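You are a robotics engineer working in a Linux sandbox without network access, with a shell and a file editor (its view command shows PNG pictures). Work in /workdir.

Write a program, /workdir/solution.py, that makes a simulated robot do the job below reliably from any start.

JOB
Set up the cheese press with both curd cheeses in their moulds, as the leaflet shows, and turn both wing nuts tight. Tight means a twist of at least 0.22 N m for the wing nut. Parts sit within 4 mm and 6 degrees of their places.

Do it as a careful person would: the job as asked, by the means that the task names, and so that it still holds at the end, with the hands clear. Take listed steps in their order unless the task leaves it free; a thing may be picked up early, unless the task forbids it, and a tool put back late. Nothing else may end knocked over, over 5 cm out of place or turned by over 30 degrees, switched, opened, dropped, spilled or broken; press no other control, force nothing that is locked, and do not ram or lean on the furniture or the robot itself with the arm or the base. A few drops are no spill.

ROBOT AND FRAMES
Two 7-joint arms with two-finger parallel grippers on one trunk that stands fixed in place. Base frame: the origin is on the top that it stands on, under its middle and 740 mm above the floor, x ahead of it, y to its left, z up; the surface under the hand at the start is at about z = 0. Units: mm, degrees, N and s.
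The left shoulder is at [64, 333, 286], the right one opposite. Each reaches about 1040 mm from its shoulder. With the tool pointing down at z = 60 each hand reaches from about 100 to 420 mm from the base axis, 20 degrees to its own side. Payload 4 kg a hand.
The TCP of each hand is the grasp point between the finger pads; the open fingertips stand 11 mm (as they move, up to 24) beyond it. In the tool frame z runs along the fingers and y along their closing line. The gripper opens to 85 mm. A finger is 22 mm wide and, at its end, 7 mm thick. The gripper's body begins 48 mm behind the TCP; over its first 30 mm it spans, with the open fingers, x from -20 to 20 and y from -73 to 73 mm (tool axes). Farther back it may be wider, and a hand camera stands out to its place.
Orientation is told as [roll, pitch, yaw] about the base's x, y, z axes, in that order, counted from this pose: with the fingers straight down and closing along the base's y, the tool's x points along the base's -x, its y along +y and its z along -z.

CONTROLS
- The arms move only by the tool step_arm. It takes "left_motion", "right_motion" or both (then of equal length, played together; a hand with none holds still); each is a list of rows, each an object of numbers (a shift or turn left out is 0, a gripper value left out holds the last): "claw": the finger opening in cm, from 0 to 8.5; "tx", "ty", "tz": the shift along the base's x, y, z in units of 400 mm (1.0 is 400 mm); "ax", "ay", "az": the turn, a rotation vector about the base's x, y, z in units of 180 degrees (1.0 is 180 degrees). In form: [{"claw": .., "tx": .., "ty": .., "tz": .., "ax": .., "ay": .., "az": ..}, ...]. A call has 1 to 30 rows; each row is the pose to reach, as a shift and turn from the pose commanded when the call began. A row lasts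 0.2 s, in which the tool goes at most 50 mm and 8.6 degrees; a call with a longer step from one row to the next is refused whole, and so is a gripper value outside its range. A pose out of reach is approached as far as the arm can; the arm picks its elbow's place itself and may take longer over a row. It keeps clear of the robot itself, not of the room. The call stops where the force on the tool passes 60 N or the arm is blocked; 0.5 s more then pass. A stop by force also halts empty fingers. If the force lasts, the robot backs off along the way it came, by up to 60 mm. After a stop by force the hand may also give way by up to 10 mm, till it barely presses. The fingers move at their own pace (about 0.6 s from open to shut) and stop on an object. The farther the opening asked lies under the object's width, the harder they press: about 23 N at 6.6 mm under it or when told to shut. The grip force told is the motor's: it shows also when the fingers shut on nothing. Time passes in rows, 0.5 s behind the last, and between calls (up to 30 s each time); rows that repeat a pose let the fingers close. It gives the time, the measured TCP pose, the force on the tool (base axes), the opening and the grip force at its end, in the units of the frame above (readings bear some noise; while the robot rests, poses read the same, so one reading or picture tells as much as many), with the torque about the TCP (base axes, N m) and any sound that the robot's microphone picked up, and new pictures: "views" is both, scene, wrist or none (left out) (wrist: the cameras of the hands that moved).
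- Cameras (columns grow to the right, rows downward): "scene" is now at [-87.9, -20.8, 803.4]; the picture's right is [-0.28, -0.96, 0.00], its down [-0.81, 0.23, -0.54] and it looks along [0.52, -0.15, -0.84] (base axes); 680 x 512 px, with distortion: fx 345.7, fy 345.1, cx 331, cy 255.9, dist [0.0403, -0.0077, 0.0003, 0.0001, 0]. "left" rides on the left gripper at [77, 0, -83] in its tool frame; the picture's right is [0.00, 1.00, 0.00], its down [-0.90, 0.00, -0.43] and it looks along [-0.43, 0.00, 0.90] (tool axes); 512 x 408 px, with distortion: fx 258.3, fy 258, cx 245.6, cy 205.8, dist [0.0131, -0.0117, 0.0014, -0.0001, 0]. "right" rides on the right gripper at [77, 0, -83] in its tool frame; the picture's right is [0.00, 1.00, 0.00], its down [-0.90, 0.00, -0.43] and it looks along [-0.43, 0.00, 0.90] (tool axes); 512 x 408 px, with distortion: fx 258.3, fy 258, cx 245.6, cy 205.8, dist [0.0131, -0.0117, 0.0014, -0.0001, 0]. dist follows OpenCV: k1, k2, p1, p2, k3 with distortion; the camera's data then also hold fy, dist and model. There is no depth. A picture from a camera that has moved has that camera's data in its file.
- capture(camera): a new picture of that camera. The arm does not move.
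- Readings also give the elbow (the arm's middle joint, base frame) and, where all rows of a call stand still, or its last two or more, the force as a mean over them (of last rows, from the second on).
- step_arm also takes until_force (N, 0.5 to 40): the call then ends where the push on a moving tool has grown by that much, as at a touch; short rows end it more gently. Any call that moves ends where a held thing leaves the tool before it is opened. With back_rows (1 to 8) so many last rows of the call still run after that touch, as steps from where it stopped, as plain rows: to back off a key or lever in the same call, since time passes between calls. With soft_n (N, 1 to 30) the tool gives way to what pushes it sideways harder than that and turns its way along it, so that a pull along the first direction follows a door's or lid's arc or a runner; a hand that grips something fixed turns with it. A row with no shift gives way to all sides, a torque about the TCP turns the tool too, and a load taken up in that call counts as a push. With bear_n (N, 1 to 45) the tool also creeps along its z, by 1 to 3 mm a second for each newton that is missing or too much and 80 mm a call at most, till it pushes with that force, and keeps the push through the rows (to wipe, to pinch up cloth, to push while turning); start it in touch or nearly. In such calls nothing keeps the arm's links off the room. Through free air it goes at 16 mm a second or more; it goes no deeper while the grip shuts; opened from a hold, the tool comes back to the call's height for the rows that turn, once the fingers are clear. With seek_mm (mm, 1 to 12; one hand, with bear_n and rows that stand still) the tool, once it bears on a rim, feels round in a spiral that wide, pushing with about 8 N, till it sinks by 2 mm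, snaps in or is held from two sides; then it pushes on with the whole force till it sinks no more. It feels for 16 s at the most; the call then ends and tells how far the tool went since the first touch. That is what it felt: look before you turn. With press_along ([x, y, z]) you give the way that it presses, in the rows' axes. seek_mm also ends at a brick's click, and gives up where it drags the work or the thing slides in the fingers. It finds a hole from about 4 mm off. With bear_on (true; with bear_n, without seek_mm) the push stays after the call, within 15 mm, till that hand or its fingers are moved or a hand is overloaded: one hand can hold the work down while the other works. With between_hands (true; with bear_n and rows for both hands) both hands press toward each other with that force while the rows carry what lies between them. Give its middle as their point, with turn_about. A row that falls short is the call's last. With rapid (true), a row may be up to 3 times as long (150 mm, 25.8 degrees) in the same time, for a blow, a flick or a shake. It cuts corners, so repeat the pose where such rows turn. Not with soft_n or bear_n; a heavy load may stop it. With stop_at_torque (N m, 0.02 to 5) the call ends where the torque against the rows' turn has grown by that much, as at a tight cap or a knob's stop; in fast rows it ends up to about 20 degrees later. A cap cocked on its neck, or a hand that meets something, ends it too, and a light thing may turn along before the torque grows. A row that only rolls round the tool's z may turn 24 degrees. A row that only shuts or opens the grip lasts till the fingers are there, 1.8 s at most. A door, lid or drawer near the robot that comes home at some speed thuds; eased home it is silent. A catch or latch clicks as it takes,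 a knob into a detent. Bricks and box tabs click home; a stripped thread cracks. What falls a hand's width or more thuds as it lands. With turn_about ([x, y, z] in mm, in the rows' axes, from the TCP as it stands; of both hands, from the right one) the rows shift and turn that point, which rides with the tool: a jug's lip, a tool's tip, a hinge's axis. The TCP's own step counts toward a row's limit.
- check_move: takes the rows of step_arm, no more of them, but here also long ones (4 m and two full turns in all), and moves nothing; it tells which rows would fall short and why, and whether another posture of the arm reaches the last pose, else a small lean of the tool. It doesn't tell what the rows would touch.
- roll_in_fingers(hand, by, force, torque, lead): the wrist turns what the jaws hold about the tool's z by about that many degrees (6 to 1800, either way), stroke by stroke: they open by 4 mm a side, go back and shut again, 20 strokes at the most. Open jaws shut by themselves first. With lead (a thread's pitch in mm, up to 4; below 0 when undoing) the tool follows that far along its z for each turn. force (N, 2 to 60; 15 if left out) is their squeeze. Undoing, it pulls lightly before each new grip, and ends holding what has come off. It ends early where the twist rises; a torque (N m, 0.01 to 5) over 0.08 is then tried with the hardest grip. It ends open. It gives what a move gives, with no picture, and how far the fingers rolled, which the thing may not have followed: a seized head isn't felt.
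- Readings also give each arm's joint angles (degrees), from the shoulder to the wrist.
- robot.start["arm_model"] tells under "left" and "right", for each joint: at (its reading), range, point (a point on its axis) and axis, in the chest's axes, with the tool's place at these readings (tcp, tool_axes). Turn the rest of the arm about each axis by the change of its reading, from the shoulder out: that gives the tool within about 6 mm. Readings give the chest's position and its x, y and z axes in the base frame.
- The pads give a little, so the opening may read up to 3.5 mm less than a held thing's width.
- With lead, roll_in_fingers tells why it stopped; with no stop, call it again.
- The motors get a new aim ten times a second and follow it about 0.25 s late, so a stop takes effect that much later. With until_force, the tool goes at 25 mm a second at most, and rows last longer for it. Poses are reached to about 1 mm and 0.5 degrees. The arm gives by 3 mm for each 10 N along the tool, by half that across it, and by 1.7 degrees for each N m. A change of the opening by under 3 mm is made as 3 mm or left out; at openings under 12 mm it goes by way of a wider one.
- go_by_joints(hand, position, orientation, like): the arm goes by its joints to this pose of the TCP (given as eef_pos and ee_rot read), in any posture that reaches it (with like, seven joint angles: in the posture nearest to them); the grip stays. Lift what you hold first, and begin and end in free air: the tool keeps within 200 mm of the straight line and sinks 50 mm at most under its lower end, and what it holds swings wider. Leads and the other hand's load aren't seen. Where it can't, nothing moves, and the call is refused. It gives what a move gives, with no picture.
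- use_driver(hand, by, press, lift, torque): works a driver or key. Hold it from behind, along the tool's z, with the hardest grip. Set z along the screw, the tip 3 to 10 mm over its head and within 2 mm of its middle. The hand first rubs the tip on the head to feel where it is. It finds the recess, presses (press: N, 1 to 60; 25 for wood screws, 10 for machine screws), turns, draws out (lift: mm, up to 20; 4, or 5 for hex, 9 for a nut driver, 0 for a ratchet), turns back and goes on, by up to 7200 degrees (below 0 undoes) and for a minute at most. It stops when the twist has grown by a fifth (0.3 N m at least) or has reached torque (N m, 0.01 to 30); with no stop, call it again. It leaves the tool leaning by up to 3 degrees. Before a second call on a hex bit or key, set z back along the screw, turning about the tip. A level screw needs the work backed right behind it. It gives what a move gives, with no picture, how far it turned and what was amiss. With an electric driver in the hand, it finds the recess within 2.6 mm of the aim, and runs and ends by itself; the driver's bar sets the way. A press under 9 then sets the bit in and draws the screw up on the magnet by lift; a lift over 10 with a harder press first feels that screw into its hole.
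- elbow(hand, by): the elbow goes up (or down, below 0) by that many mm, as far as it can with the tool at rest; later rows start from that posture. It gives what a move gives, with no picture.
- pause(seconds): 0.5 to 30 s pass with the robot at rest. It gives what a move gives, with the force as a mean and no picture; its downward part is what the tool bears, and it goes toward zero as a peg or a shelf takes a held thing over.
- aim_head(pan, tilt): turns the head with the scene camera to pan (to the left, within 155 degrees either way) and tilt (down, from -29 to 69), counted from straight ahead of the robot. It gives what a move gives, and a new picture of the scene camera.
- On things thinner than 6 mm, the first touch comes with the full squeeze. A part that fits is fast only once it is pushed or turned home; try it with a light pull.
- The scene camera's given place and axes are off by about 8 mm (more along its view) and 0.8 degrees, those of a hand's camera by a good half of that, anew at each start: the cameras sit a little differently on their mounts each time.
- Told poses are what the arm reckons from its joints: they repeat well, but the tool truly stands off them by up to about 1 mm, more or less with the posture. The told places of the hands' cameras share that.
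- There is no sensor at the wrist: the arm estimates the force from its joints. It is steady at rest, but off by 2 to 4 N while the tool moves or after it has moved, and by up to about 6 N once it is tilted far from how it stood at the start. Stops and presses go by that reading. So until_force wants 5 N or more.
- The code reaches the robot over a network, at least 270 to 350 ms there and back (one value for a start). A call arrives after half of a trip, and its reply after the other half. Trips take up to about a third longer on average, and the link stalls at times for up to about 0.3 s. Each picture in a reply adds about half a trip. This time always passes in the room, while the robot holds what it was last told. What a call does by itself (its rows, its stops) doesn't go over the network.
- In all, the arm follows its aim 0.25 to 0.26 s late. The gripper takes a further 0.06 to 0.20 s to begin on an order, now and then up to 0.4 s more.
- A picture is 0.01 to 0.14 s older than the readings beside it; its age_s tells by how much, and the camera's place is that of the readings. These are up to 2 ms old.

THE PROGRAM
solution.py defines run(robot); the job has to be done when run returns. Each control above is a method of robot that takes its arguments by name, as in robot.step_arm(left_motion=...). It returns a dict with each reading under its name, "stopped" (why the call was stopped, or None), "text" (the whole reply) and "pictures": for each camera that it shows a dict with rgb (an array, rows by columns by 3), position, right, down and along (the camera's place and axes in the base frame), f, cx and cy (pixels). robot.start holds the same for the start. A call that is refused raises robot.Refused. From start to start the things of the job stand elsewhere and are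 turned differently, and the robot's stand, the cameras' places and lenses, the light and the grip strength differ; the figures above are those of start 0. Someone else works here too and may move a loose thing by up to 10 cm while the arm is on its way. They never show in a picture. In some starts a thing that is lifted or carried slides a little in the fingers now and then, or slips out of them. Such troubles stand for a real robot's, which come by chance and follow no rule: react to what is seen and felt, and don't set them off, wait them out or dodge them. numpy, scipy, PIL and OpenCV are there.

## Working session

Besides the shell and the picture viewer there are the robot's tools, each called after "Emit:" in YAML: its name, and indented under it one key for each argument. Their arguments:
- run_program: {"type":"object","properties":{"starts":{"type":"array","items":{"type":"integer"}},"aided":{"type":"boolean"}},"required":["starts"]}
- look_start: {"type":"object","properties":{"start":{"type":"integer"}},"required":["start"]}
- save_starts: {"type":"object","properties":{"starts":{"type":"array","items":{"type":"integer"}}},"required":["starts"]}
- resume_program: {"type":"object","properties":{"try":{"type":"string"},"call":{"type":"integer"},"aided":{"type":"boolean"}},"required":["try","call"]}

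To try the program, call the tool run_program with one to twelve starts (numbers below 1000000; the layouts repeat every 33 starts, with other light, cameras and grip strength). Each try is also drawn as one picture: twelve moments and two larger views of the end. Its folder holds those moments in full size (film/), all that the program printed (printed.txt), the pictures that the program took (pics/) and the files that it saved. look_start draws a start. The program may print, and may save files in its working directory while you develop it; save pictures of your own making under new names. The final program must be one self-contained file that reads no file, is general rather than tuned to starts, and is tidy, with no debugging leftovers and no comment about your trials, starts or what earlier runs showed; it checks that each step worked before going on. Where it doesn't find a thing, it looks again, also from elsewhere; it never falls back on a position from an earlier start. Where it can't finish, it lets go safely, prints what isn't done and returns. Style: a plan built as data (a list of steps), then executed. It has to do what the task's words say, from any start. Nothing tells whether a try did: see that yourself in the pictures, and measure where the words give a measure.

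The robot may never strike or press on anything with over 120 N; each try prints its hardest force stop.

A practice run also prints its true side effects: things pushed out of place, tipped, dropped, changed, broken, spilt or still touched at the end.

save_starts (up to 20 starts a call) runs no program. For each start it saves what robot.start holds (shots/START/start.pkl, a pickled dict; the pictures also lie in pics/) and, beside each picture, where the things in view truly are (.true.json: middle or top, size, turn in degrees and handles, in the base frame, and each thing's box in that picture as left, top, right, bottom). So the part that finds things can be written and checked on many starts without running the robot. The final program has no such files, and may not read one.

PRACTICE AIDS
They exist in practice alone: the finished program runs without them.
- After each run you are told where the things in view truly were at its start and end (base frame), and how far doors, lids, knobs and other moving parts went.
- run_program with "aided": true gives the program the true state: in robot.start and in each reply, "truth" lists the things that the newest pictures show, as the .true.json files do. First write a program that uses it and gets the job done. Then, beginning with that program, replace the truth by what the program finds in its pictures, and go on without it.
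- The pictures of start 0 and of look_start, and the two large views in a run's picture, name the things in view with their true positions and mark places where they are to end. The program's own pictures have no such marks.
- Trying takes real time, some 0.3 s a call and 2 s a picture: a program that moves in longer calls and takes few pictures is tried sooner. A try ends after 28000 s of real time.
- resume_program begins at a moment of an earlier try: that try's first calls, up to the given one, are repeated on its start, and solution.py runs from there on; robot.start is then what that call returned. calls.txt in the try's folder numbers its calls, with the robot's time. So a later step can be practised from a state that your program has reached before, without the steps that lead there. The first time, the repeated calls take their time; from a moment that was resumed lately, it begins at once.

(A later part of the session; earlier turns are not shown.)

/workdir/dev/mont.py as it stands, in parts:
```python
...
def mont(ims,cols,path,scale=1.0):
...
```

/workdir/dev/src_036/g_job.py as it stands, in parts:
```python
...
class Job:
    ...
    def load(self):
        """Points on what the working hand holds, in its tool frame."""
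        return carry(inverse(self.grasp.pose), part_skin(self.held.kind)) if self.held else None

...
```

```bash
cd /workdir; grep -n "^class \|^def \|    def " src/d_arm.py src/e_motion.py src/f_scene.py src/g_job.py; cat dev/shim.py | head -120
```

```text
src/d_arm.py:12:def other(hand):
src/d_arm.py:16:def tip_reach(opening):
src/d_arm.py:22:def hand_solids(opening):
src/d_arm.py:40:def hand_skin(opening):
src/d_arm.py:44:class Arm:
src/d_arm.py:49:    def __init__(self, model, chest):
src/d_arm.py:65:    def chain(self, joints):
src/d_arm.py:79:    def pose(self, joints):
src/d_arm.py:82:    def settle(self, joints, poses, rounds, keep_elbow=False):
src/d_arm.py:95:    def solve(self, poses, swivel=0.0):
src/d_arm.py:116:    def room(self, joints):
src/d_arm.py:122:    def follow(self, joints, poses):
src/d_arm.py:132:    def spheres(self, joints):
src/d_arm.py:141:    def links(self, joints):
src/e_motion.py:10:class Lane:
src/e_motion.py:18:class Space:
src/e_motion.py:21:    def __init__(self, arm, things, body):
src/e_motion.py:24:    def refused(self, joints):
src/e_motion.py:28:    def hand_gap(self, tools, opening, load=None):
src/e_motion.py:38:    def arm_gap(self, joints):
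src/e_motion.py:48:    def gap(self, joints, opening, load=None):
src/e_motion.py:55:    def lanes(self, tools, opening, near, least=1.5):
src/e_motion.py:73:    def raised(self, joints, height, nearest, farthest):
src/e_motion.py:84:    def vias(self, start, goal):
src/e_motion.py:99:    def route(self, start, goal, opening, load=None):
src/e_motion.py:107:        def clear(leg):
src/e_motion.py:129:def between(start, goal, spacing):
src/e_motion.py:135:def line(start, end, shift_step, turn_step=8.0):
src/e_motion.py:142:class Body:
src/e_motion.py:149:    def __init__(self, robot):
src/e_motion.py:160:    def call(self, control, **arguments):
src/e_motion.py:165:    def reading(self, hand):
src/e_motion.py:170:    def pose(self, hand):
src/e_motion.py:173:    def aim(self, hand):
src/e_motion.py:176:    def joints(self, hand):
src/e_motion.py:179:    def opening(self, hand):
src/e_motion.py:182:    def squeeze(self, hand):
src/e_motion.py:185:    def force(self, hand):
src/e_motion.py:188:    def twist(self, hand):
src/e_motion.py:192:    def solids(self, hand, joints=None):
src/e_motion.py:197:    def overview(self):
src/e_motion.py:202:    def tool_at(self, hand, camera):
src/e_motion.py:211:    def look(self, hand):
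src/e_motion.py:221:    def play(self, hand, poses, openings=None, **options):
src/e_motion.py:240:    def glide(self, hand, *targets, step=30.0, opening=None, **options):
src/e_motion.py:251:    def set_fingers(self, hand, opening):
src/e_motion.py:254:    def swing(self, hand, joints, splits=2):
src/f_scene.py:6:class Seat:
src/f_scene.py:29:def sides_of(kind):
src/f_scene.py:33:class Scene:
src/f_scene.py:39:    def __init__(self):
src/f_scene.py:46:    def base(self):
src/f_scene.py:49:    def things(self, *without):
src/f_scene.py:53:    def loose_ones(self, kind):
src/f_scene.py:58:    def host(self, kind, side):
src/f_scene.py:61:    def seat(self, kind, side):
src/f_scene.py:66:    def free_seats(self, kind):
src/f_scene.py:69:    def set_leaflet(self, leaflet):
src/f_scene.py:76:    def move_press(self, move):
src/f_scene.py:80:    def lose(self, thing):
src/f_scene.py:87:    def mislay(self, kind, pose):
src/f_scene.py:90:    def unseat(self, kind, side):
src/f_scene.py:93:    def overlook(self, view):
src/f_scene.py:105:    def sight(self, view, thing, reach, least=0.0):
src/f_scene.py:117:    def survey(self, view, held=None):
src/f_scene.py:131:    def missing(self, held=None):
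src/f_scene.py:135:    def doubt(self, part):
src/f_scene.py:139:    def guess_stray(self, view):
src/f_scene.py:151:    def measure_stray(self, views):
src/f_scene.py:168:    def settle_for_faint(self):
src/f_scene.py:174:    def adopt_stray(self):
src/f_scene.py:187:    def sight_press(self, view, host=None):
src/f_scene.py:204:    def sight_seated(self, view, part):
src/f_scene.py:220:    def seek_press(self, view):
src/f_scene.py:222:        def agreement(move):
src/f_scene.py:236:def sight_held(view, part, grasp):
src/g_job.py:13:class Grasp:
src/g_job.py:24:def tip_down(opening, height, pitch):
src/g_job.py:31:def grasps(kind):
src/g_job.py:42:def landed(kind, grasp):
src/g_job.py:60:def pinches(part, arm, solids):
src/g_job.py:84:def turns_of(kind):
src/g_job.py:88:def facing(kind, pose, wanted):
src/g_job.py:94:def way_down(tool):
src/g_job.py:101:class Transfer:
src/g_job.py:111:class Planner:
src/g_job.py:114:    def __init__(self, body, scene):
src/g_job.py:118:    def rests(self):
src/g_job.py:130:    def space(self, hand, *without, rested=True):
src/g_job.py:136:    def lanes(self, hand, ways, opening, *without, least=1.5):
src/g_job.py:139:    def table_lanes(self, hand, part, pose, grasp):
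src/g_job.py:145:    def seat_lanes(self, hand, kind, side, grasp):
src/g_job.py:156:    def nut_tool(self, side, yaw, tips):
src/g_job.py:161:    def nut_lanes(self, hand, side):
src/g_job.py:168:    def whim(self, part):
src/g_job.py:172:    def transfer(self, part, pose, side, working):
src/g_job.py:184:    def free_places(self, part, near):
src/g_job.py:195:    def relay(self, part, side):
src/g_job.py:213:    def rescue(self, part):
src/g_job.py:232:    def drag(self, part):
src/g_job.py:252:    def close_up(self, hand, part, eyes):
src/g_job.py:270:    def vantage(self, hand, points, weights, height):
src/g_job.py:288:class Job:
src/g_job.py:291:    def __init__(self, robot):
src/g_job.py:299:    def load(self):
src/g_job.py:303:    def travel(self, hand, joints):
src/g_job.py:315:    def rest(self, hand):
src/g_job.py:320:    def use(self, hand):
src/g_job.py:325:    def rise(self, height):
src/g_job.py:342:    def look(self):
src/g_job.py:355:    def check_grip(self):
src/g_job.py:359:    def grips(self):
src/g_job.py:365:    def survey(self, view):
src/g_job.py:372:    def find_press(self):
src/g_job.py:389:    def calibrate(self, hand):
src/g_job.py:418:    def base_in(self, view, reach):
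src/g_job.py:432:    def look_at(self, points, weights, height):
src/g_job.py:444:    def measure_leaflet(self):
src/g_job.py:456:    def attend(self, point):
src/g_job.py:459:    def look_round(self, heights):
src/g_job.py:469:    def explore(self, enough, looks):
src/g_job.py:475:    def count_parts(self):
src/g_job.py:478:    def seek(self, kind):
src/g_job.py:488:    def inspect(self, guess):
src/g_job.py:507:    def find_stray(self):
src/g_job.py:525:    def recover(self):
src/g_job.py:542:    def lower(self, *targets, step, seat, force=7):
src/g_job.py:557:    def pick(self, plan):
src/g_job.py:561:        def way():
src/g_job.py:585:    def take(self, part, grasp):
src/g_job.py:601:    def let_go(self):
src/g_job.py:606:    def set_down(self, places):
src/g_job.py:628:    def draw_out(self, plan):
src/g_job.py:640:    def bring_out(self):
src/g_job.py:656:    def retrieve(self):
src/g_job.py:667:    def fetch(self, kind, side):
src/g_job.py:692:    def seek_press(self):
src/g_job.py:696:    def sight_press(self, host=None):
src/g_job.py:703:    def put(self, kind, side):
src/g_job.py:717:        def tool(height):
src/g_job.py:759:    def sight_nut(self, side):
src/g_job.py:777:    def screw(self, side, tight):
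src/g_job.py:818:    def turn_nut(self, home, roll, idle, pressed):
src/g_job.py:834:    def stand_clear(self):


import pickle,traceback
np.set_printoptions(precision=2,suppress=True,linewidth=200)
JOB=None; TRACE=open('trace.txt','w')
def trace(*a):
    print(f"{JOB.body.readings['time']:.0f}" if JOB else '',*[f'{x:.2f}' if isinstance(x,(float,np.floating)) else np.array(x) if isinstance(x,list) else x for x in a],flush=True,file=TRACE)
NAMES={'cheese press base':'base','whey tray':'tray','wooden press bar':'wooden bar','red top bar':'red bar','cheese mould':'mould','curd cheese':'cheese','wooden follower':'follower','press spring':'spring','wing nut':'wing nut','curd board':'board','cheese press leaflet':'leaflet'}
LOG=open('log.pkl','wb'); COUNT=[0,0]; CPU=[0]
_init,_look,_call,_run,_carry=Job.__init__,Body.look,Body.call,run,carry_out
def init(self,robot):
    global JOB
    _init(self,robot); JOB=self; pickle.dump({k:v for k,v in robot.start.items() if k!='pictures'},open('start.pkl','wb'))
def call(self,control,**a):
    import time
    t0=self.readings['time']; j0=self.joints(a['hand']) if control=='go_by_joints' else None; cpu=time.process_time()-CPU[0]
    try: r=_call(self,control,**a)
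    except self.robot.Refused as e: trace('REFUSED',control,str(e)[:200]); raise
    finally: CPU[0]=time.process_time()
    COUNT[1]+=1
    if j0 is not None: trace('  swing',a['hand'],r['time']-t0-min(cpu,30),cpu,np.round(self.joints(a['hand'])-j0),'miss',np.round(self.joints(a['hand'])-a['like']),length(np.array(r[a['hand']+'_eef_pos'])-a['position']))
    for l in r.get('text','').splitlines():
        if any(w in l for w in('sound','hear','thud','crack','short')): trace('TEXT',COUNT[1],l[:150])
    return r
def state():
    s=JOB.scene
    return dict(mounts=dict(JOB.body.mounts),press={k:t.pose for k,t in s.press.items()},loose=[(t.kind,t.pose,t.range,t.sure) for t in s.loose],hand=JOB.hand,commanded=dict(JOB.body.commanded),offsets={h:o.copy() for h,o in JOB.body.offsets.items()},held=JOB.held and JOB.held.kind,grasp=JOB.grasp and (JOB.grasp.grip.__dict__,JOB.grasp.pose),lost=dict(s.lost),calls=COUNT[1])
def look(self,hand):
    v=_look(self,hand); p=dict(self.readings['pictures'][hand]); p['rgb']=cv2.imencode('.jpg',p['rgb'],[cv2.IMWRITE_JPEG_QUALITY,98,cv2.IMWRITE_JPEG_SAMPLING_FACTOR,cv2.IMWRITE_JPEG_SAMPLING_FACTOR_444])[1]
    pickle.dump(dict(state(),hand=hand,pic=p,truth=self.readings.get('truth'),readings={k:x for k,x in self.readings.items() if k not in('pictures','text','truth')}),LOG); LOG.flush()
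    trace('picture',COUNT[0],'call',COUNT[1]); COUNT[0]+=1
    for t in self.readings.get('truth') or []:
        if JOB.held and NAMES[t['name']]==JOB.held.kind and length(t['centre']-v.tool[:3,3])<70: trace('  truly held',carry(inverse(v.tool),np.array(t['centre'])),t['tilt'])
    return v
def carry_out(job,step):
    trace('STEP',step.text,'call',COUNT[1]); return _carry(job,step)
def run(robot):
    try: _run(robot)
    except Exception: print(traceback.format_exc()[-400:]); trace(traceback.format_exc())
Job.__init__,Body.look,Body.call=init,look,call
```

```bash
cd /workdir; cat > dev/c70.py <<'E'
import sys,json,glob,os,numpy as np
from PIL import Image
from mont import mont
import cv2
d=sys.argv[1]; ns=sys.argv[3:]
ims=[]
for n in ns:
    f=glob.glob(f'/workdir/runs/{d}/pics/{int(n):03d}_*.png')[0]
    j=json.load(open(f[:-4]+'.json')); print(n,os.path.basename(f),np.round(j['position']),np.round(j['along'],2))
    im=np.array(Image.open(f).convert('RGB')); cv2.putText(im,n,(5,20),0,0.7,(255,255,0),2); ims.append(im)
mont(ims,3,f'/workdir/v/{sys.argv[2]}.png',1.0)
E
cd dev; python3 c70.py 036_start225 a225 424 454 456 461 465 467 480 494 529; cat ../src/e_motion.py; sed -n 1,150p ../src/d_arm.py; sed -n 150,170p ../src/g_job.py
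```

```text
424 424_left.png [248. -23. 305.] [-0.42 -0.11 -0.9 ]
454 454_left.png [ 82. -42. 305.] [ 0.42 -0.01 -0.91]
456 456_left.png [ 81. -42. 413.] [ 0.42 -0.   -0.91]
461 461_left.png [234. -65. 306.] [-0.42  0.12 -0.9 ]
465 465_left.png [ 79. -70. 306.] [ 0.4   0.15 -0.9 ]
467 467_left.png [435. -61. 305.] [-0.42 -0.11 -0.9 ]
480 480_left.png [434. -60. 306.] [-0.41 -0.11 -0.9 ]
494 494_left.png [434. -60. 305.] [-0.42 -0.11 -0.9 ]
529 529_left.png [ 420. -101.  305.] [-0.4   0.1  -0.91]

# ------------------------------------------------------------------ planning and moving

LOOSE_TOP = 45.0
TABLE = block((-2000, 2000), (-2000, 2000), (-50, 0))
FOLDS = ((-5, 0, 100, 0, 85), (-25, 0, 95, 0, 110), (5, 0, 60, 0, 112))    # joints 2 to 6 of an arm that is drawn in


@dataclass
class Lane:
    """A way for the tool, with the posture at its first pose."""
    cost: float
    index: int
    joints: np.ndarray
    tools: np.ndarray


class Space:
    """What one arm has to keep clear of."""

    def __init__(self, arm, things, body):
        self.arm, self.things, self.body = arm, things, body

    def refused(self, joints):
        """Whether these postures are close to one that the robot would not go to."""
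        return (np.abs(joints[:, None] - self.arm.refused).max(2) < 12).any(1)

    def hand_gap(self, tools, opening, load=None):
        """Clearance of the hand, and of the points of its load, at each tool pose."""
        skin = hand_skin(round(opening))
        if load is not None:
            skin = np.vstack([skin, load])
        points = skin @ tools[:, :3, :3].transpose(0, 2, 1) + tools[:, None, :3, 3]
        radii = np.where(skin[:, 2] < -15, 4.0, 0.0)
        return np.minimum(clearance(points, radii, self.things),
                          clearance(points, radii + 3, self.body + self.arm.column))

    def arm_gap(self, joints):
        """Clearance of the arm's links, also between the hand and the upper arm."""
        tools, centres = self.arm.spheres(joints)
        radii = Arm.LINK_RADII
        hand = np.stack([tools[:, :3, 3] - back * tools[:, :3, 2] for back in (0, 70, 140)], 1)
        return np.min([clearance(centres, radii + 6, self.things + self.body),
                       clearance(centres[:, 8:], radii[8:] + 6, self.arm.column),
                       length(hand[:, :, None] - centres[:, None, :6]).min((1, 2)) - 115,
                       (centres[..., 2] - radii).min(1)], 0)

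    def gap(self, joints, opening, load=None):
        tools = self.arm.chain(joints)[0]
        lowest = tools[:, 2, 3] - 26
        if load is not None:
            lowest = np.minimum(lowest, (tools[:, 2, :3] @ load.T).min(1) + tools[:, 2, 3])
        return np.min([self.hand_gap(tools, opening, load), self.arm_gap(joints), lowest - LOOSE_TOP], 0)

    def lanes(self, tools, opening, near, least=1.5):
        """The usable ones of several straight ways (ways, poses, 4, 4), the best first."""
        count, stops = tools.shape[:2]
        found = []
        for swivel in (0, 25, -25, 50, -50):
            joints, room = self.arm.solve(tools.reshape(-1, 4, 4), swivel)
            joints, room = joints.reshape(count, stops, 7), room.reshape(count, stops).min(1)
            steady = np.abs(np.diff(joints, axis=1)).max((1, 2), initial=0) < 50
            for index in np.flatnonzero((room > 3) & steady & ~self.refused(joints[:, 0])):
                hand_gap, arm_gap = self.hand_gap(tools[index], opening).min(), self.arm_gap(joints[index]).min()
                if hand_gap > least and arm_gap > 4:
                    cost = (4 * np.exp(-hand_gap / 7) + 3 * np.exp(-arm_gap / 15) + 3 * np.exp(-room[index] / 10)
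                            + abs(swivel) / 80 + np.abs(joints[index, 0] - near).max() / 300)
                    found.append(Lane(cost, index, joints[index, 0], tools[index]))
            if found and min(lane.cost for lane in found) < 1.5:
                break
        return sorted(found, key=lambda lane: lane.cost)

    def raised(self, joints, height, nearest, farthest):
        """The posture with the tool at least that high and the wrist within a ring round the shoulder."""
        pose = self.arm.pose(joints)
        pose[2, 3] = max(pose[2, 3], height)
        wrist = pose[:3, 3] - self.arm.wrist * pose[:3, 2] - self.arm.shoulder
        farthest = min(farthest, np.sqrt(max(680 ** 2 - wrist[2] ** 2, nearest ** 2)))
        radius = length(wrist[:2])
        pose[:2, 3] += wrist[:2] * (np.clip(radius, nearest, farthest) / radius - 1)
        reached, miss = self.arm.settle(joints[None], pose[None], 10, keep_elbow=True)
        return reached[0] if miss[0] < 1 and self.arm.room(reached)[0] > 1 else None

    def vias(self, start, goal):
        """Sets of postures to go by: raised and folded ones first, then more and more scattered ones."""
        marks = (start, (start + goal) / 2, goal)
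        vias = [self.raised(joints, height, *ring) for joints, height, ring
                in product(marks, (0, 130, 210, 270, 350), ((250, 700), (300, 360), (450, 700), (560, 700)))]
        vias += [np.r_[joints[0], self.arm.signs[1:6] * fold, joints[6]] for joints, fold in product(marks, FOLDS)]
        yield np.unique(np.round([via for via in vias if via is not None], 1), axis=0)
        for count in (90, 240):
            joints = np.repeat(marks, count // 3, 0)
            low, high = (-200, -200, 0, 0, 0, -40), (200, 200, 220, 0, 0, 40)
            changes = np.random.default_rng(count).uniform(low, high, (count, 6))
            poses = np.array([nudged(pose, change) for pose, change in zip(self.arm.chain(joints)[0], changes)])
            joints, miss = self.arm.settle(joints, poses, 10, keep_elbow=True)
            yield joints[(miss < 1) & (self.arm.room(joints) > 1)]

    def route(self, start, goal, opening, load=None):
        """The shortest clear chain of postures from start to goal, or None."""
        nodes = np.array([start, goal])
        blocked = [(0, 1)] if self.refused(nodes)[1] else []
        ends = self.gap(nodes, opening, load).min()
        margin = min(16.0, 0.7 * ends, ends - 2)

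        @lru_cache(maxsize=None)
        def clear(leg):
            return all(self.gap(between(*nodes[list(leg)], spacing), opening, load).min() >= margin
                       for spacing in (9, 1.2))

        for vias in self.vias(start, goal):
            nodes = np.vstack([nodes, vias[(self.gap(vias, opening, load) >= margin) & ~self.refused(vias)]])
            steps = np.abs(nodes[:, None] - nodes)
            efforts = steps.max(2) + 0.3 * steps[..., :4].sum(2) + 15
            while True:
                efforts[tuple(np.reshape(blocked, (-1, 2)).T.astype(int))] = np.inf
                onward, chain = dijkstra(efforts, indices=1, return_predecessors=True)[1], [0]
                if onward[0] < 0:
                    break
                while chain[-1] != 1:
                    chain.append(onward[chain[-1]])
                leg = next((leg for leg in zip(chain, chain[1:]) if not clear(leg)), None)
                if leg is None:
                    return nodes[chain[1:]]
                blocked += [leg, leg[::-1]]
        return None


def between(start, goal, spacing):
    """Postures on the straight way through joint space; the wrist's joints may step wider."""
    span = np.max(np.abs(goal - start) * [1, 1, 1, 1, 0.6, 0.6, 0.25])
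    return np.linspace(start, goal, int(span / spacing) + 2)[1:]


def line(start, end, shift_step, turn_step=8.0):
    """Evenly spaced poses from behind start up to end."""
    change = difference(start, end)
    count = int(np.ceil(max(length(change[:3]) / shift_step, length(change[3:]) / turn_step, 1e-6)))
    return [nudged(start, change * (step + 1) / count) for step in range(count)]


class Body:
    """The robot's controls in terms of poses, with its latest readings.

    The told place of a hand's camera lies a little off the commanded pose, by an amount that
    changes with the posture; poses are kept in the camera's reckoning, in which things are measured.
    """

    def __init__(self, robot):
        self.robot, self.readings = robot, dict(robot.start)
        chest = shift(*robot.start["chest position"])
        chest[:3, :3] = np.transpose(robot.start["chest axes"])
        self.arms = {hand: Arm(robot.start["arm_model"][hand], chest) for hand in HANDS}
        self.mounts = {hand: np.eye(4) for hand in HANDS}
        self.offsets = {hand: np.eye(4) for hand in HANDS}
        self.heights = {hand: [] for hand in HANDS}
        self.looked_from = np.eye(4)
        self.commanded = {hand: self.reading(hand) for hand in HANDS}

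    def call(self, control, **arguments):
        reply = getattr(self.robot, control)(**arguments)
        self.readings.update(reply)
        return reply

    def reading(self, hand):
        pose = shift(*self.readings[hand + "_eef_pos"])
        pose[:3, :3] = Rotation.from_euler("xyz", self.readings[hand + "_ee_rot"], degrees=True).as_matrix()
        return pose @ DOWN

    def pose(self, hand):
        return self.offsets[hand] @ self.reading(hand)

    def aim(self, hand):
        return self.offsets[hand] @ self.commanded[hand]

    def joints(self, hand):
        return np.array(self.readings[hand + "_joint angles"], float)

    def opening(self, hand):
        return float(np.clip(self.readings[hand + "_width"], 0, WIDE_OPEN))

    def squeeze(self, hand):
        return self.readings[hand + "_grasp_force"]

    def force(self, hand):
        return np.array(self.readings[hand + "_ft_force"], float)

    def twist(self, hand):
        """The torque against a clockwise turn of a hand that points down."""
        return self.readings[hand + "_moment"][2]

    def solids(self, hand, joints=None):
        arm, joints = self.arms[hand], self.joints(hand) if joints is None else joints
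        pose = arm.pose(joints)
        return arm.column + arm.links(joints) + [solid.moved(pose) for solid in hand_solids(round(self.opening(hand)))]

    def overview(self):
        view = View(self.call("capture", camera="scene")["pictures"]["scene"])
        view.screens = self.solids("left") + self.solids("right") + MAST[:3]
        return view

    def tool_at(self, hand, camera):
        """The tool's pose that goes with the told pose of its camera.

        A camera may sit forward or back on its mount; how far is told by its heights against those of the tool.
        """
        self.heights[hand].append((camera[2, 2], (camera - self.reading(hand) @ CAMERA)[2, 3]))
        slopes, excess = np.transpose(self.heights[hand])
        return camera @ shift(z=-slopes @ excess / (slopes @ slopes)) @ inverse(CAMERA)

    def look(self, hand):
        view = View(self.call("capture", camera=hand)["pictures"][hand], self.mounts[hand])
        view.tool = self.tool_at(hand, view.told)
        share = 0.6 if length(difference(self.looked_from, view.tool)) < 70 else 1.0
        self.offsets[hand][:3, 3] += share * (view.tool - self.aim(hand))[:3, 3]
        self.looked_from = view.tool
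        fingers = [solid for solid in hand_solids(round(self.opening(hand))) if solid.place[0, 3] < 30]
        view.screens = [solid.moved(view.tool) for solid in fingers] + self.solids(other(hand)) + MAST
        return view

    def play(self, hand, poses, openings=None, **options):
        """One call through the poses; a guarded one returns why it was stopped, if it was."""
        start, scale = self.aim(hand), np.repeat([400, 180], 3)
        rows = [dict(zip(("tx", "ty", "tz", "ax", "ay", "az"), (difference(start, pose) / scale).tolist()))
                for pose in poses]
        for row, opening in zip(rows, openings or ()):
            row["claw"] = float(opening) / 10
        stopped = self.call("step_arm", **{hand + "_motion": rows}, **options)["stopped"]
        reached = poses[-1]
        if "bear_n" in options:
            reached = self.pose(hand)
        elif stopped:
            passed = [start] + [pose for a, b in zip([start, *poses], poses) for pose in line(a, b, 0.2, 0.3)]
            reached = min(passed, key=lambda pose: length(difference(pose, self.pose(hand))))
        self.commanded[hand] = inverse(self.offsets[hand]) @ reached
        if stopped and not options:
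            raise Trouble(f"the {hand} arm was stopped: {stopped}")
        return stopped

    def glide(self, hand, *targets, step=30.0, opening=None, **options):
        """Take the tool along straight lines through the targets, by `step` a row on each."""
        poses = [self.aim(hand)]
        for target, stride in zip(targets, np.broadcast_to(step, len(targets))):
            poses += line(poses[-1], target, stride)
        for row in range(1, len(poses), 30):
            stopped = self.play(hand, poses[row:row + 30], None if opening is None else [opening], **options)
            if stopped:
                return stopped
        return None

    def set_fingers(self, hand, opening):
        self.play(hand, [self.aim(hand)] * 3, [opening])

    def swing(self, hand, joints, splits=2):
        """Go straight through joint space, in halves where the robot refuses that way or would take another.

        It takes a way of its own where the tool would bow or sag far from the straight line.
        """
        tools = self.arms[hand].chain(np.linspace(self.joints(hand), joints, 13))[0]
        points, middle = tools[:, :3, 3], (self.joints(hand) + joints) / 2
        if (length(points - np.linspace(points[0], points[-1], len(points))).max() > 110
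                or points[:, 2].min() < points[[0, -1], 2].min() - 25):
            self.swing(hand, middle, splits)
            self.swing(hand, joints, splits)
            return
        angles = Rotation.from_matrix((tools[-1] @ DOWN)[:3, :3]).as_euler("xyz", degrees=True)
        try:
            stopped = self.call("go_by_joints", hand=hand, position=points[-1].tolist(),
                                orientation=angles.tolist(), like=joints.tolist())["stopped"]
        except self.robot.Refused:
            if not splits:
                raise
            self.swing(hand, middle, splits - 1)
            self.swing(hand, joints, splits - 1)
            return
        self.commanded[hand] = self.reading(hand) if stopped else tools[-1]
        if stopped:
            raise Trouble(f"the {hand} arm was stopped: {stopped}")

# ------------------------------------------------------------------ the robot's body

HANDS = ("left", "right")
DOWN = np.diag([-1.0, 1.0, -1.0, 1.0])
WIDE_OPEN = 85.0
CAMERA = shift(77, 0, -83) @ turn(y=-25.49) @ turn(z=90)
MAST = [disc(50, 0, 80), block((-100, 87), (-27, 27), (78, 104)), disc(25, 100, 122, -75),
        rod((0, 0, 100), (-165, 0, 770), 24), disc(110, 720, 900, -150)]


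def other(hand):
    return HANDS[hand == "left"]


def tip_reach(opening):
    """How far the fingertips stand beyond the grasp point; they swing on 57 mm links."""
    return np.sqrt(57.15 ** 2 - (opening / 2 - 6) ** 2) - 33.0


@lru_cache(maxsize=256)
def hand_solids(opening):
    """Fingers, linkage, body and cameras in the tool frame."""
    tip, gap = tip_reach(opening), opening / 2
    solids = [block((-16, 16), (-28, 28), (-75, -48)), block((-20, 20), (-42, 42), (-102, -70)),
              disc(39, -205, -100), block((-59, -30), (-19, 19), (-123, -83)),
              block((62, 100), (-16, 16), (-118, -84)), block((35, 82), (-48, 48), (-176, -138))]
    for s in SIDES:
        knuckle = (0, s * (gap + 24), tip - 46)
        solids += [block((-11, 11), (s * gap, s * (gap + 7)), (tip - 6, tip)),
                   block((-11, 11), (s * gap, s * (gap + 13)), (tip - 40, tip - 6)),
                   block((-16, 16), (s * (gap + 1), s * (gap + 30)), (tip - 54, tip - 41))]
        for start, end, half in (((0, s * (55 + 0.08 * opening), -66 - 0.3 * opening), knuckle, (15, 8)),
                                 ((0, s * 13, -78), (0, s * (gap + 8), tip - 48), (19.5, 7))):
            solids.append(Solid((*half, length(np.subtract(end, start)) / 2), along(start, end)))
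    return solids


@lru_cache(maxsize=256)
def hand_skin(opening):
    return np.vstack([solid.skin(11 if solid.place[2, 3] > -40 else 19) for solid in hand_solids(opening)])


class Arm:
    """The kinematics of one arm; joint angles and poses come in batches."""

    LINK_RADII = np.array([52.0] * 6 + [47.0] * 6 + [43.0] * 3)

    def __init__(self, model, chest):
        self.limits = np.array(model["range"], float)
        self.rest = np.array(model["at"], float)
        self.points = carry(chest, np.array(model["point"], float))
        self.axes = unit(np.array(model["axis"], float) @ chest[:3, :3].T)
        self.tool = shift(*model["tcp"])
        self.tool[:3, :3] = Rotation.from_matrix(np.transpose(model["tool_axes"])).as_matrix()
        self.tool = chest @ self.tool
        tool, points, axes = (value[0] for value in self.chain(np.zeros((1, 7))))
        self.signs = np.sign([axis[1 if joint % 2 else 2] for joint, axis in enumerate(axes)])
        self.upright = tool[:3, :3]
        self.shoulder = np.r_[points[0, :2], points[1, 2]]
        self.upper, self.fore, self.wrist = np.diff([*points[[1, 3, 5], 2], tool[2, 3]])
        self.refused = np.empty((0, 7))
        self.column = [disc(52, 0, 200, *self.shoulder[:2]), disc(58, 200, 340, *self.shoulder[:2])]

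    def chain(self, joints):
        """Tool poses, and a point on and the direction of each joint's axis."""
        angles = np.radians(joints - self.rest)
        spin, offset = np.tile(np.eye(3), (len(joints), 1, 1)), np.zeros((len(joints), 3))
        points, axes = [], []
        for angle, point, axis in zip(angles.T, self.points, self.axes):
            points.append(spin @ point + offset)
            axes.append(spin @ axis)
            spin = spin @ Rotation.from_rotvec(angle[:, None] * axis).as_matrix()
            offset = points[-1] - spin @ point
        moves = np.tile(np.eye(4), (len(joints), 1, 1))
        moves[:, :3, :3], moves[:, :3, 3] = spin, offset
        return moves @ self.tool, np.stack(points, 1), np.stack(axes, 1)

    def pose(self, joints):
        return self.chain(np.array([joints], float))[0][0]

    def settle(self, joints, poses, rounds, keep_elbow=False):
        """The nearest joint angles that give the poses, and how far they miss."""
        for _ in range(rounds):
            tools, points, axes = self.chain(joints)
            spins = Rotation.from_matrix(poses[:, :3, :3] @ tools[:, :3, :3].transpose(0, 2, 1))
            miss = np.c_[poses[:, :3, 3] - tools[:, :3, 3], 200 * spins.as_rotvec()]
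            rates = np.concatenate([np.cross(axes, tools[:, None, :3, 3] - points), 200 * axes], 2)
            if keep_elbow:
                rates[:, 2] = 0
            push = np.linalg.solve(rates.transpose(0, 2, 1) @ rates + 25 * np.eye(6), miss[..., None])
            joints = joints + np.clip(np.degrees(rates @ push)[..., 0], -20, 20)
        return joints, length(miss)

    def solve(self, poses, swivel=0.0):
        """Joint angles with the elbow up, and their room to the limits (negative: out of reach)."""
        wrists = poses[:, :3, 3] - self.wrist * poses[:, :3, 2] - self.shoulder
        cosine = (length(wrists) ** 2 - self.upper ** 2 - self.fore ** 2) / (2 * self.upper * self.fore)
        bend = np.arccos(np.clip(cosine, -0.9, 0.995))
        roll = np.full(len(poses), np.radians(swivel))
        ahead, aside = self.fore * np.sin(bend) * np.cos(roll), self.fore * np.sin(bend) * np.sin(roll)
        up = self.upper + self.fore * np.cos(bend)
        lift = np.arccos(np.clip(wrists[:, 2] / np.hypot(ahead, up), -1, 1)) - np.arctan2(ahead, up)
        swing = np.arctan2(wrists[:, 1], wrists[:, 0]) - np.arctan2(aside, ahead * np.cos(lift) + up * np.sin(lift))
        forearm = Rotation.from_euler("ZYZ", np.c_[swing, lift, roll]) * Rotation.from_euler("y", bend[:, None])
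        rest = forearm.inv().as_matrix() @ poses[:, :3, :3] @ self.upright.T
        side = np.where(rest[:, 0, 2] < 0, -1, 1)
        wrist = np.c_[np.arctan2(side * rest[:, 1, 2], side * rest[:, 0, 2]),
                      side * np.arccos(np.clip(rest[:, 2, 2], -1, 1)),
                      np.arctan2(side * rest[:, 2, 1], -side * rest[:, 2, 0])]
        joints = np.degrees(np.c_[swing, lift, roll, bend, wrist]) * self.signs
        joints, miss = self.settle(joints, poses, 6, keep_elbow=True)
        joints = (joints + 180) % 360 - 180
        return joints, np.where(miss < 0.5, self.room(joints), -1.0)

    def room(self, joints):
        """Degrees left to the nearest joint limit; a stretched elbow counts as one."""
        spare = np.minimum(joints - self.limits[:, 0], self.limits[:, 1] - joints)
        spare[..., 3] = np.minimum(spare[..., 3], joints[..., 3] - 18)
        return spare.min(-1)

    def follow(self, joints, poses):
        """The joint angles through which the arm goes along the poses."""
        track = [np.array([joints], float)]
        for pose in poses:
            reached, miss = self.settle(track[-1], pose[None], 3)
            if miss[0] > 1.5:
                return None
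            track.append(reached)
        return np.vstack(track[1:])

    def spheres(self, joints):
        """Tool poses, and the centres of spheres that cover upper arm, forearm and wrist."""
        tools, points, _ = self.chain(joints)
        flange = tools[:, :3, 3] - 215 * tools[:, :3, 2]
        links = ((points[:, 1], points[:, 3], np.linspace(0.3, 1, 6)),
                 (points[:, 3], points[:, 5], np.linspace(0.16, 1, 6)),
                 (points[:, 5], flange, np.linspace(0.33, 1, 3)))
        return tools, np.stack([a + (b - a) * part for a, b, parts in links for part in parts], 1)

    def links(self, joints):
        """The arm at these joint angles as solids, without the hand."""
        tool, points, _ = (value[0] for value in self.chain(np.array([joints], float)))
        ends = [points[1], points[3], points[5], tool[:3, 3] - 215 * tool[:3, 2]]
        return [rod(a - 40 * unit(b - a), b + 40 * unit(b - a), radius)
                for a, b, radius in zip(ends, ends[1:], (54, 48, 43))]

            entry = self.scene.seat(kind, side) @ flat(0, 0, angle, seat.entry - seat.height)
            places = (shift(back, way * aside, POST_TOP + 12 - seat.entry), shift(back, way * aside, over), np.eye(4),
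                      shift(z=2 - grasp.grip.tips if kind == "cheese" else seat.height - seat.entry))
            ways.append([entry @ place @ grasp.pose for place in places])
        return self.lanes(hand, ways, grasp.grip.width + 10) if grasp.grip.firm else []

    def nut_tool(self, side, yaw, tips):
        """The tool upright over a post, with its shut fingertips at a height."""
        place = self.scene.seat("wing nut", side)
        return flat(*place[:2, 3], yaw, tips + tip_reach(NUT_GRIP.width)) @ DOWN

    def nut_lanes(self, hand, side):
        """Ways through a whole stroke at a nut, from a pose over its beginning."""
        ways = [[self.nut_tool(side, yaw, 200) @ turn(z=STROKE[0])]
                + [self.nut_tool(side, yaw, NUT_HOME + 4) @ turn(z=roll) for roll in np.linspace(*STROKE, 6)]
                for yaw in ANY_TURN]
        return self.lanes(hand, ways, NUT_OPENING, self.scene.press["wing nut", side])

    def whim(self, part):
        """A toll by chance that grows with each miss at a part, so that other ways get their turn."""
        return self.random.uniform(0, 30 * self.scene.doubt(part))
```

View /workdir/v/a225.png

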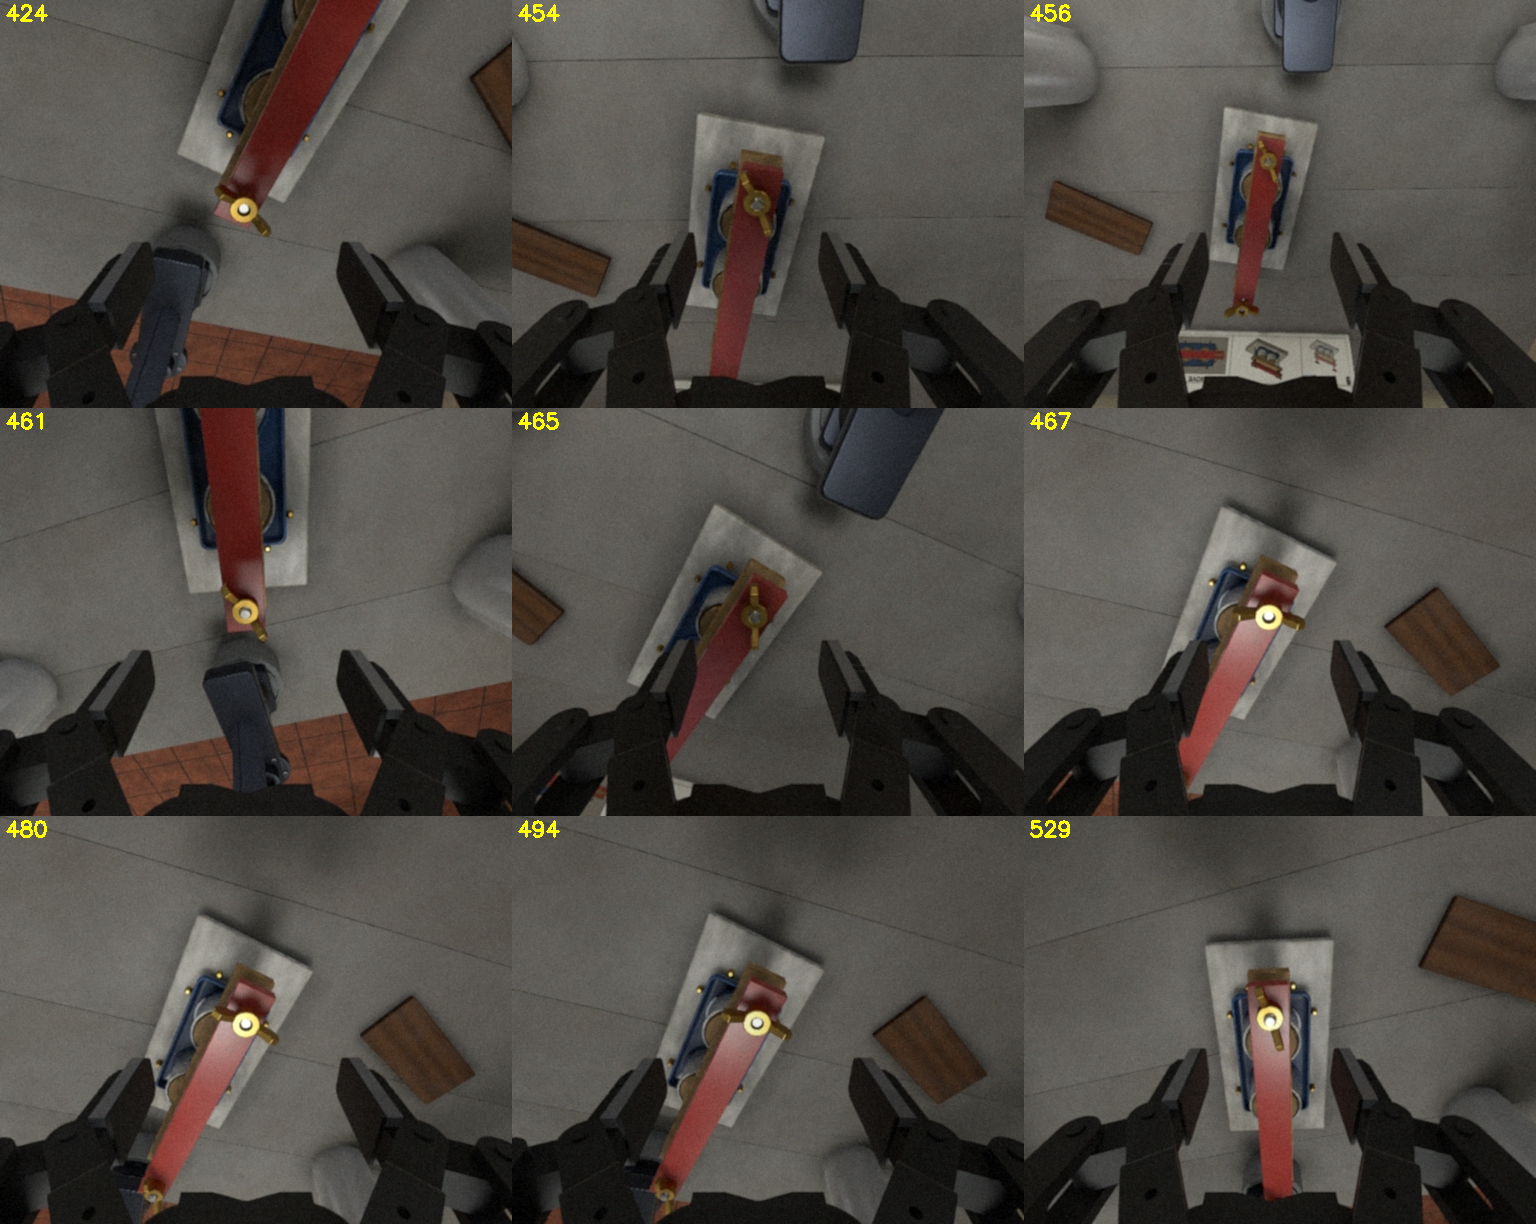

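```bash
cd /workdir/dev; cat load.py; ls h*.py; sed -n 288,440p ../src/g_job.py; sed -n 33,92p ../src/f_scene.py; sed -n 187,235p ../src/f_scene.py
```

```text
import glob,os,re
def source(): return ''.join(open(f).read() for f in sorted(glob.glob('/workdir/src/[a-y]_*.py')))
def load(quiet=True):
    import sys,importlib; name=f'sol{os.getpid()}'; sys.dont_write_bytecode=True; os.makedirs('/tmp/sols',exist_ok=True); sys.path.append('/tmp/sols')
    open(f'/tmp/sols/{name}.py','w').write(source()+'\n\ndef trace(*a): '+('pass' if quiet else 'print(*a)')+'\n')
    return importlib.import_module(name)
def build(*names):
    open('/workdir/solution.py','w').write(source()+''.join(open('/workdir/dev/'+n+'.py').read() for n in ('shim',*names)))
if __name__=='__main__':
    import sys; build(*sys.argv[1:])
class Job:
    """The steps of the work; each raises Trouble where its check fails, and can then be tried again."""

    def __init__(self, robot):
        self.body, self.scene = Body(robot), Scene()
        self.planner = Planner(self.body, self.scene)
        self.hand, self.held, self.grasp = HANDS[0], None, None
        self.unseen, self.rounds = None, 0

    # -------------------------------------------------------------- going about

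    def load(self):
        """Points on what the working hand holds, in its tool frame."""
        return carry(inverse(self.grasp.pose), part_skin(self.held.kind)) if self.held else None

    def travel(self, hand, joints):
        body = self.body
        route = self.planner.space(hand, rested=False).route(body.joints(hand), joints, body.opening(hand), self.load())
        if route is None:
            raise Trouble(f"the {hand} arm has no clear way")
        for posture in route:
            try:
                body.swing(hand, posture)
            except body.robot.Refused as refusal:
                body.arms[hand].refused = np.vstack([body.arms[hand].refused, posture])
                raise Trouble(f"the {hand} arm may not go that way: {refusal}") from None

    def rest(self, hand):
        posture = np.r_[self.planner.rests[hand][:6], self.body.joints(hand)[6]]
        if np.abs(self.body.joints(hand) - posture).max() > 10:
            self.travel(hand, posture)

    def use(self, hand):
        """Make this the working hand."""
        self.rest(other(hand))
        self.hand = hand

    def rise(self, height):
        """Take the working hand up to a height, or as near to it as the arm has reach and room."""
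        body, hand = self.body, self.hand
        poses = line(body.aim(hand), shift(z=max(0, height - body.aim(hand)[2, 3])) @ body.aim(hand), 10)
        space = Space(body.arms[hand], self.scene.walls, MAST + body.solids(other(hand)))
        while poses:
            track = body.arms[hand].follow(body.joints(hand), poses)
            if track is not None:
                gaps = np.minimum(space.hand_gap(np.array(poses), body.opening(hand), self.load()),
                                  space.arm_gap(track))
                if gaps.min() >= min(gaps[0], 4):
                    body.glide(hand, poses[-1], step=15)
                    return
            poses.pop()

    # -------------------------------------------------------------- looking

    def look(self):
        """A picture by the working hand; what it holds is measured in it."""
        view = self.body.look(self.hand)
        if self.held:
            self.check_grip()
            self.held.pose = view.tool @ inverse(self.grasp.pose)
            least = min(0.2, 0.45 * LOOKS[self.held.kind].match)
            if self.grasp.known and sight_held(view, self.held, self.grasp) < least:
                self.grasp.known = False
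                raise Trouble(f"the {self.held.kind} is not in the fingers as it should be")
            view.screens += self.held.solids
        return view

    def check_grip(self):
        if not self.grips():
            raise Trouble(f"the {self.held.kind} has left the fingers")

    def grips(self):
        """Whether the fingers are stopped by the part."""
        width = self.grasp.grip.width
        least = max(1.0, width - 4.5 if self.grasp.known else 0.6 * width)
        return least < self.body.opening(self.hand) < width + 3 and self.body.squeeze(self.hand) > 1.2

    def survey(self, view):
        self.scene.survey(view, self.held)
        ground = self.scene.ground
        shown = view.shows(ground + (0, 0, 5), solids_of(self.scene.things()))
        doubt = np.where(shown, np.clip((length(ground - view.eye) / 600) ** 6, 0.03, 0.8), 0.6)
        self.unseen = self.unseen * np.where(view.frames(view.project(ground), 30), doubt, 1)

    def find_press(self):
        """Find the leaflet and the base with the head's camera, from elsewhere if need be."""
        body = self.body
        pan, tilt = body.readings["head pan, tilt"]
        if not self.scene.overlook(body.overview()):
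            for hand in HANDS:
                pose, shoulder = body.aim(hand), body.arms[hand].shoulder
                inward = (shoulder - pose[:3, 3]) * (1 - 330 / length((shoulder - pose[:3, 3])[:2]))
                body.glide(hand, shift(z=380 - pose[2, 3]) @ pose, shift(*inward[:2], 380 - pose[2, 3]) @ pose)
            for aside in (0, 35, -35):
                body.call("aim_head", pan=pan + aside, tilt=tilt)
                if self.scene.overlook(body.overview()):
                    break
            else:
                raise Trouble("the leaflet and the base of the press are not to be seen")
        self.unseen = np.ones(len(self.scene.ground))

    def calibrate(self, hand):
        """Find how a hand's camera truly sits, from views of the base all round."""
        body, scene, views, seen = self.body, self.scene, [], []
        self.use(hand)
        sense = -1 if body.joints(hand)[6] > 0 else 1
        for roll, distance, aside in ((-135, 290, 30), (-45, 350, -30), (45, 290, 30), (135, 350, -30)):
            middle = shift(*scene.base.pose[:2, 3], 60)
            axis = unit(np.cross((0, 0, 1), body.arms[hand].shoulder - middle[:3, 3]))
            for lean in PITCHES:
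                ways = [[middle @ turn(*lean * axis) @ turn(z=yaw) @ shift(-20, aside, distance - 125) @ DOWN]
                        for yaw in range(0, 360, 10)]
                lanes = [lane for lane in self.planner.lanes(hand, ways, WIDE_OPEN, least=20)
                         if abs(lane.joints[6] - sense * roll) < 20]
                if lanes:
                    self.travel(hand, lanes[0].joints)
                    views.append(body.look(hand))
                    seen.append(self.base_in(views[-1], 22 if seen else 40))
                    break
        if len(views) < 3:
            raise Trouble(f"the {hand} hand cannot look at the base from all round")
        alone, poses = zip(*seen)
        mount, base, together = find_mount(views, poses)
        trace("calibrated", hand, difference(np.eye(4), mount), together, list(alone))
        if np.min(np.divide(together, alone)) < 0.88:
            raise Trouble(f"the pictures of the {hand} hand do not agree")
        body.mounts[hand], scene.base.pose = mount, base
        for view in views:
            self.survey(view)

    def base_in(self, view, reach):
        """How well and at what pose a camera that may sit a little off shows the bare base."""
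        scene, options = self.scene, []
        for depth in (0, -9, 9, -18, 18):
            _, pose = fit(view, "base", [shift(*depth * view.pose[:3, 2]) @ scene.base.pose], scene.loose, reach)
            pose = refine(view, [Thing("base", pose)], scene.loose, (5, 5, 10, 1, 1, 1), reaches=(8, 6, 4, 3, 2)) @ pose
            options.append((Outline(view, Thing("base", pose), scene.loose).match(pose), pose))
        match, pose = max(options, key=first)
        if match < 0.5:
            self.seek_press()
            raise Trouble("the base is not where it was")
        scene.base.pose = flat(*pose[:2, 3], yaw_of(pose))
        return match, pose

    def look_at(self, points, weights, height):
        """Look at as much as can be of the weighted points; gives the picture and how much that is."""
        options = [(gain * (1 if hand == self.hand else 0.4), hand, lane) for hand in HANDS
                   for gain, lane in [self.planner.vantage(hand, points, weights, height)] if lane]
        if not options:
            raise Trouble("no hand has room to look at the table")
        gain, hand, lane = max(options, key=first)
        trace("look at", hand, gain, weights.sum(), self.scene.missing(self.held))
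        self.use(hand)
class Scene:
    """The things on the table: those that lie loose, those of the press by kind and side, and one that is astray.

    A stray part may lie anyhow; till it is measured or set down, its pose only tells where it was last.
    """

    def __init__(self):
        self.loose, self.press, self.stray, self.walls = [], {}, None, []
        self.area = Area(np.eye(4), (50, 1000), (-700, 700))
        self.ground = Area(np.eye(4), (50, 600), (-350, 350)).grid(40)
        self.lost, self.refuted, self.faint = {}, [], []

    @property
    def base(self):
        return self.press["base", 0]

    def things(self, *without):
        measured = [self.stray] if self.stray and self.stray.range < np.inf else []
        return [thing for thing in (*self.press.values(), *self.loose, *measured) if thing not in without]

    def loose_ones(self, kind):
        """The loose things of a kind; doubtful ones only if there is no other."""
        things = [thing for thing in self.loose if thing.kind == kind]
        return [thing for thing in things if thing.sure] or things

    def host(self, kind, side):
        return self.press.get((SEATS[kind].host, side)) or self.press[SEATS[kind].host, 0]

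    def seat(self, kind, side):
        seat, host = SEATS[kind], self.host(kind, side)
        pose = host.pose if host.kind == "mould" else host.pose @ shift(side * seat.span)
        return flat(*pose[:2, 3], yaw_of(pose), seat.height)

    def free_seats(self, kind):
        return {side: self.seat(kind, side) for side in sides_of(kind) if (kind, side) not in self.press}

    def set_leaflet(self, leaflet):
        """The leaflet stands before the wall, and everything else lies in front of it or beside it."""
        self.walls = [block((-1000, 1000), (120, 300), (0, 900), leaflet.pose)]
        self.area = Area(leaflet.pose, (-650, 650), (-640, 120))
        ground = self.area.grid(40)
        self.ground = ground[footprint("leaflet").moved(leaflet.pose).distance(ground) > 10]

    def move_press(self, move):
        for part in self.press.values():
            part.pose = move @ part.pose

    def lose(self, thing):
        self.loose.remove(thing)
        if thing.sure:
            self.lost[thing.kind] = thing.pose[:3, 3]
        else:
            self.refuted.append(thing)

    def mislay(self, kind, pose):
        self.stray = Thing(kind, flat(*pose[:2, 3], yaw_of(pose)))

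    def unseat(self, kind, side):
        self.mislay(kind, self.press.pop((kind, side)).pose)

    def sight_press(self, view, host=None):
        """Measure the press, then the part that is to guide the next one; tells whether it is there."""
        base, others = self.base, self.things(self.base)
        outline, moves = Outline(view, base, others), []
        poses = spread_out(base.pose, 7, 1, (-1, 0, 1))
        for start in (base.pose, poses[outline.match(poses).argmax()]):
            pose = refine(view, [Thing("base", start)], others, (2, 2, 0.5, 0.02, 0.02, 1)) @ start
            moves.append((outline.match(pose) - 0.06 * len(moves), pose @ inverse(base.pose)))
        match, move = max(moves, key=first)
        trace("  press", match, outline.share, difference(base.pose, move @ base.pose))
        if match < 0.5:
            return False
        self.move_press(move)
        if host not in (None, base):
            host.pose = refine(view, [host], self.things(host), (1, 1, 0.1, 0.01, 0.01, 0.5)) @ host.pose
        return True

    def sight_seated(self, view, part):
        """Measure a part of the press; tells whether it is where it belongs, by its outline and by its colour."""
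        others, kind = self.things(part), part.kind
        spread = (2, 2, 1, 0.5, 0.5, 0.01 if kind in ROUND else 1)
        pose = refine(view, [part], others, spread, reaches=(5, 3, 2)) @ part.pose
        match, face = Outline(view, part, others).match(pose), view.project(carry(pose, probes(kind)[0]))
        view.balance(self.ground, solids_of(others))
        colour, cheesy = (view.sample(view.likeness(name).astype(np.float32), face).mean() for name in (kind, "cheese"))
        trace("  seated", kind, match, colour, difference(part.pose, pose), cheesy)
        if (match < 0.6 * LOOKS[kind].match or apart(pose, part.pose) > 3.5
                or kind == "mould" and mouth_shown(view, pose) < 0
                or kind in ("cheese", "follower", *BARS) and colour < max(0.15, cheesy)):
            return False
        part.pose = flat(*pose[:2, 3], yaw_of(pose), SEATS[kind].height)
        return True

    def seek_press(self, view):
        """Find the press where it may have been moved to."""
        def agreement(move):
            parts = [Thing(part.kind, move @ part.pose) for part in self.press.values()]
            outlines = [Outline(view, part, [near for near in parts if near is not part]) for part in parts]
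            counts = [len(outline.points) for outline in outlines]
            return np.dot([outline.match(outline.thing.pose) for outline in outlines], counts) / (sum(counts) + 80)

        moves = [fit(view, "base", [guess], trusted(self.loose), 27)[1] @ inverse(self.base.pose)
                 for guess in spread_out(self.base.pose, 100, 50)]
        match, move = max(((agreement(move), move) for move in moves), key=first)
        trace("  seek press", match, difference(self.base.pose, move @ self.base.pose))
        if match > 0.3:
            self.move_press(move)

ls: cannot access 'h*.py': No such file or directory
```

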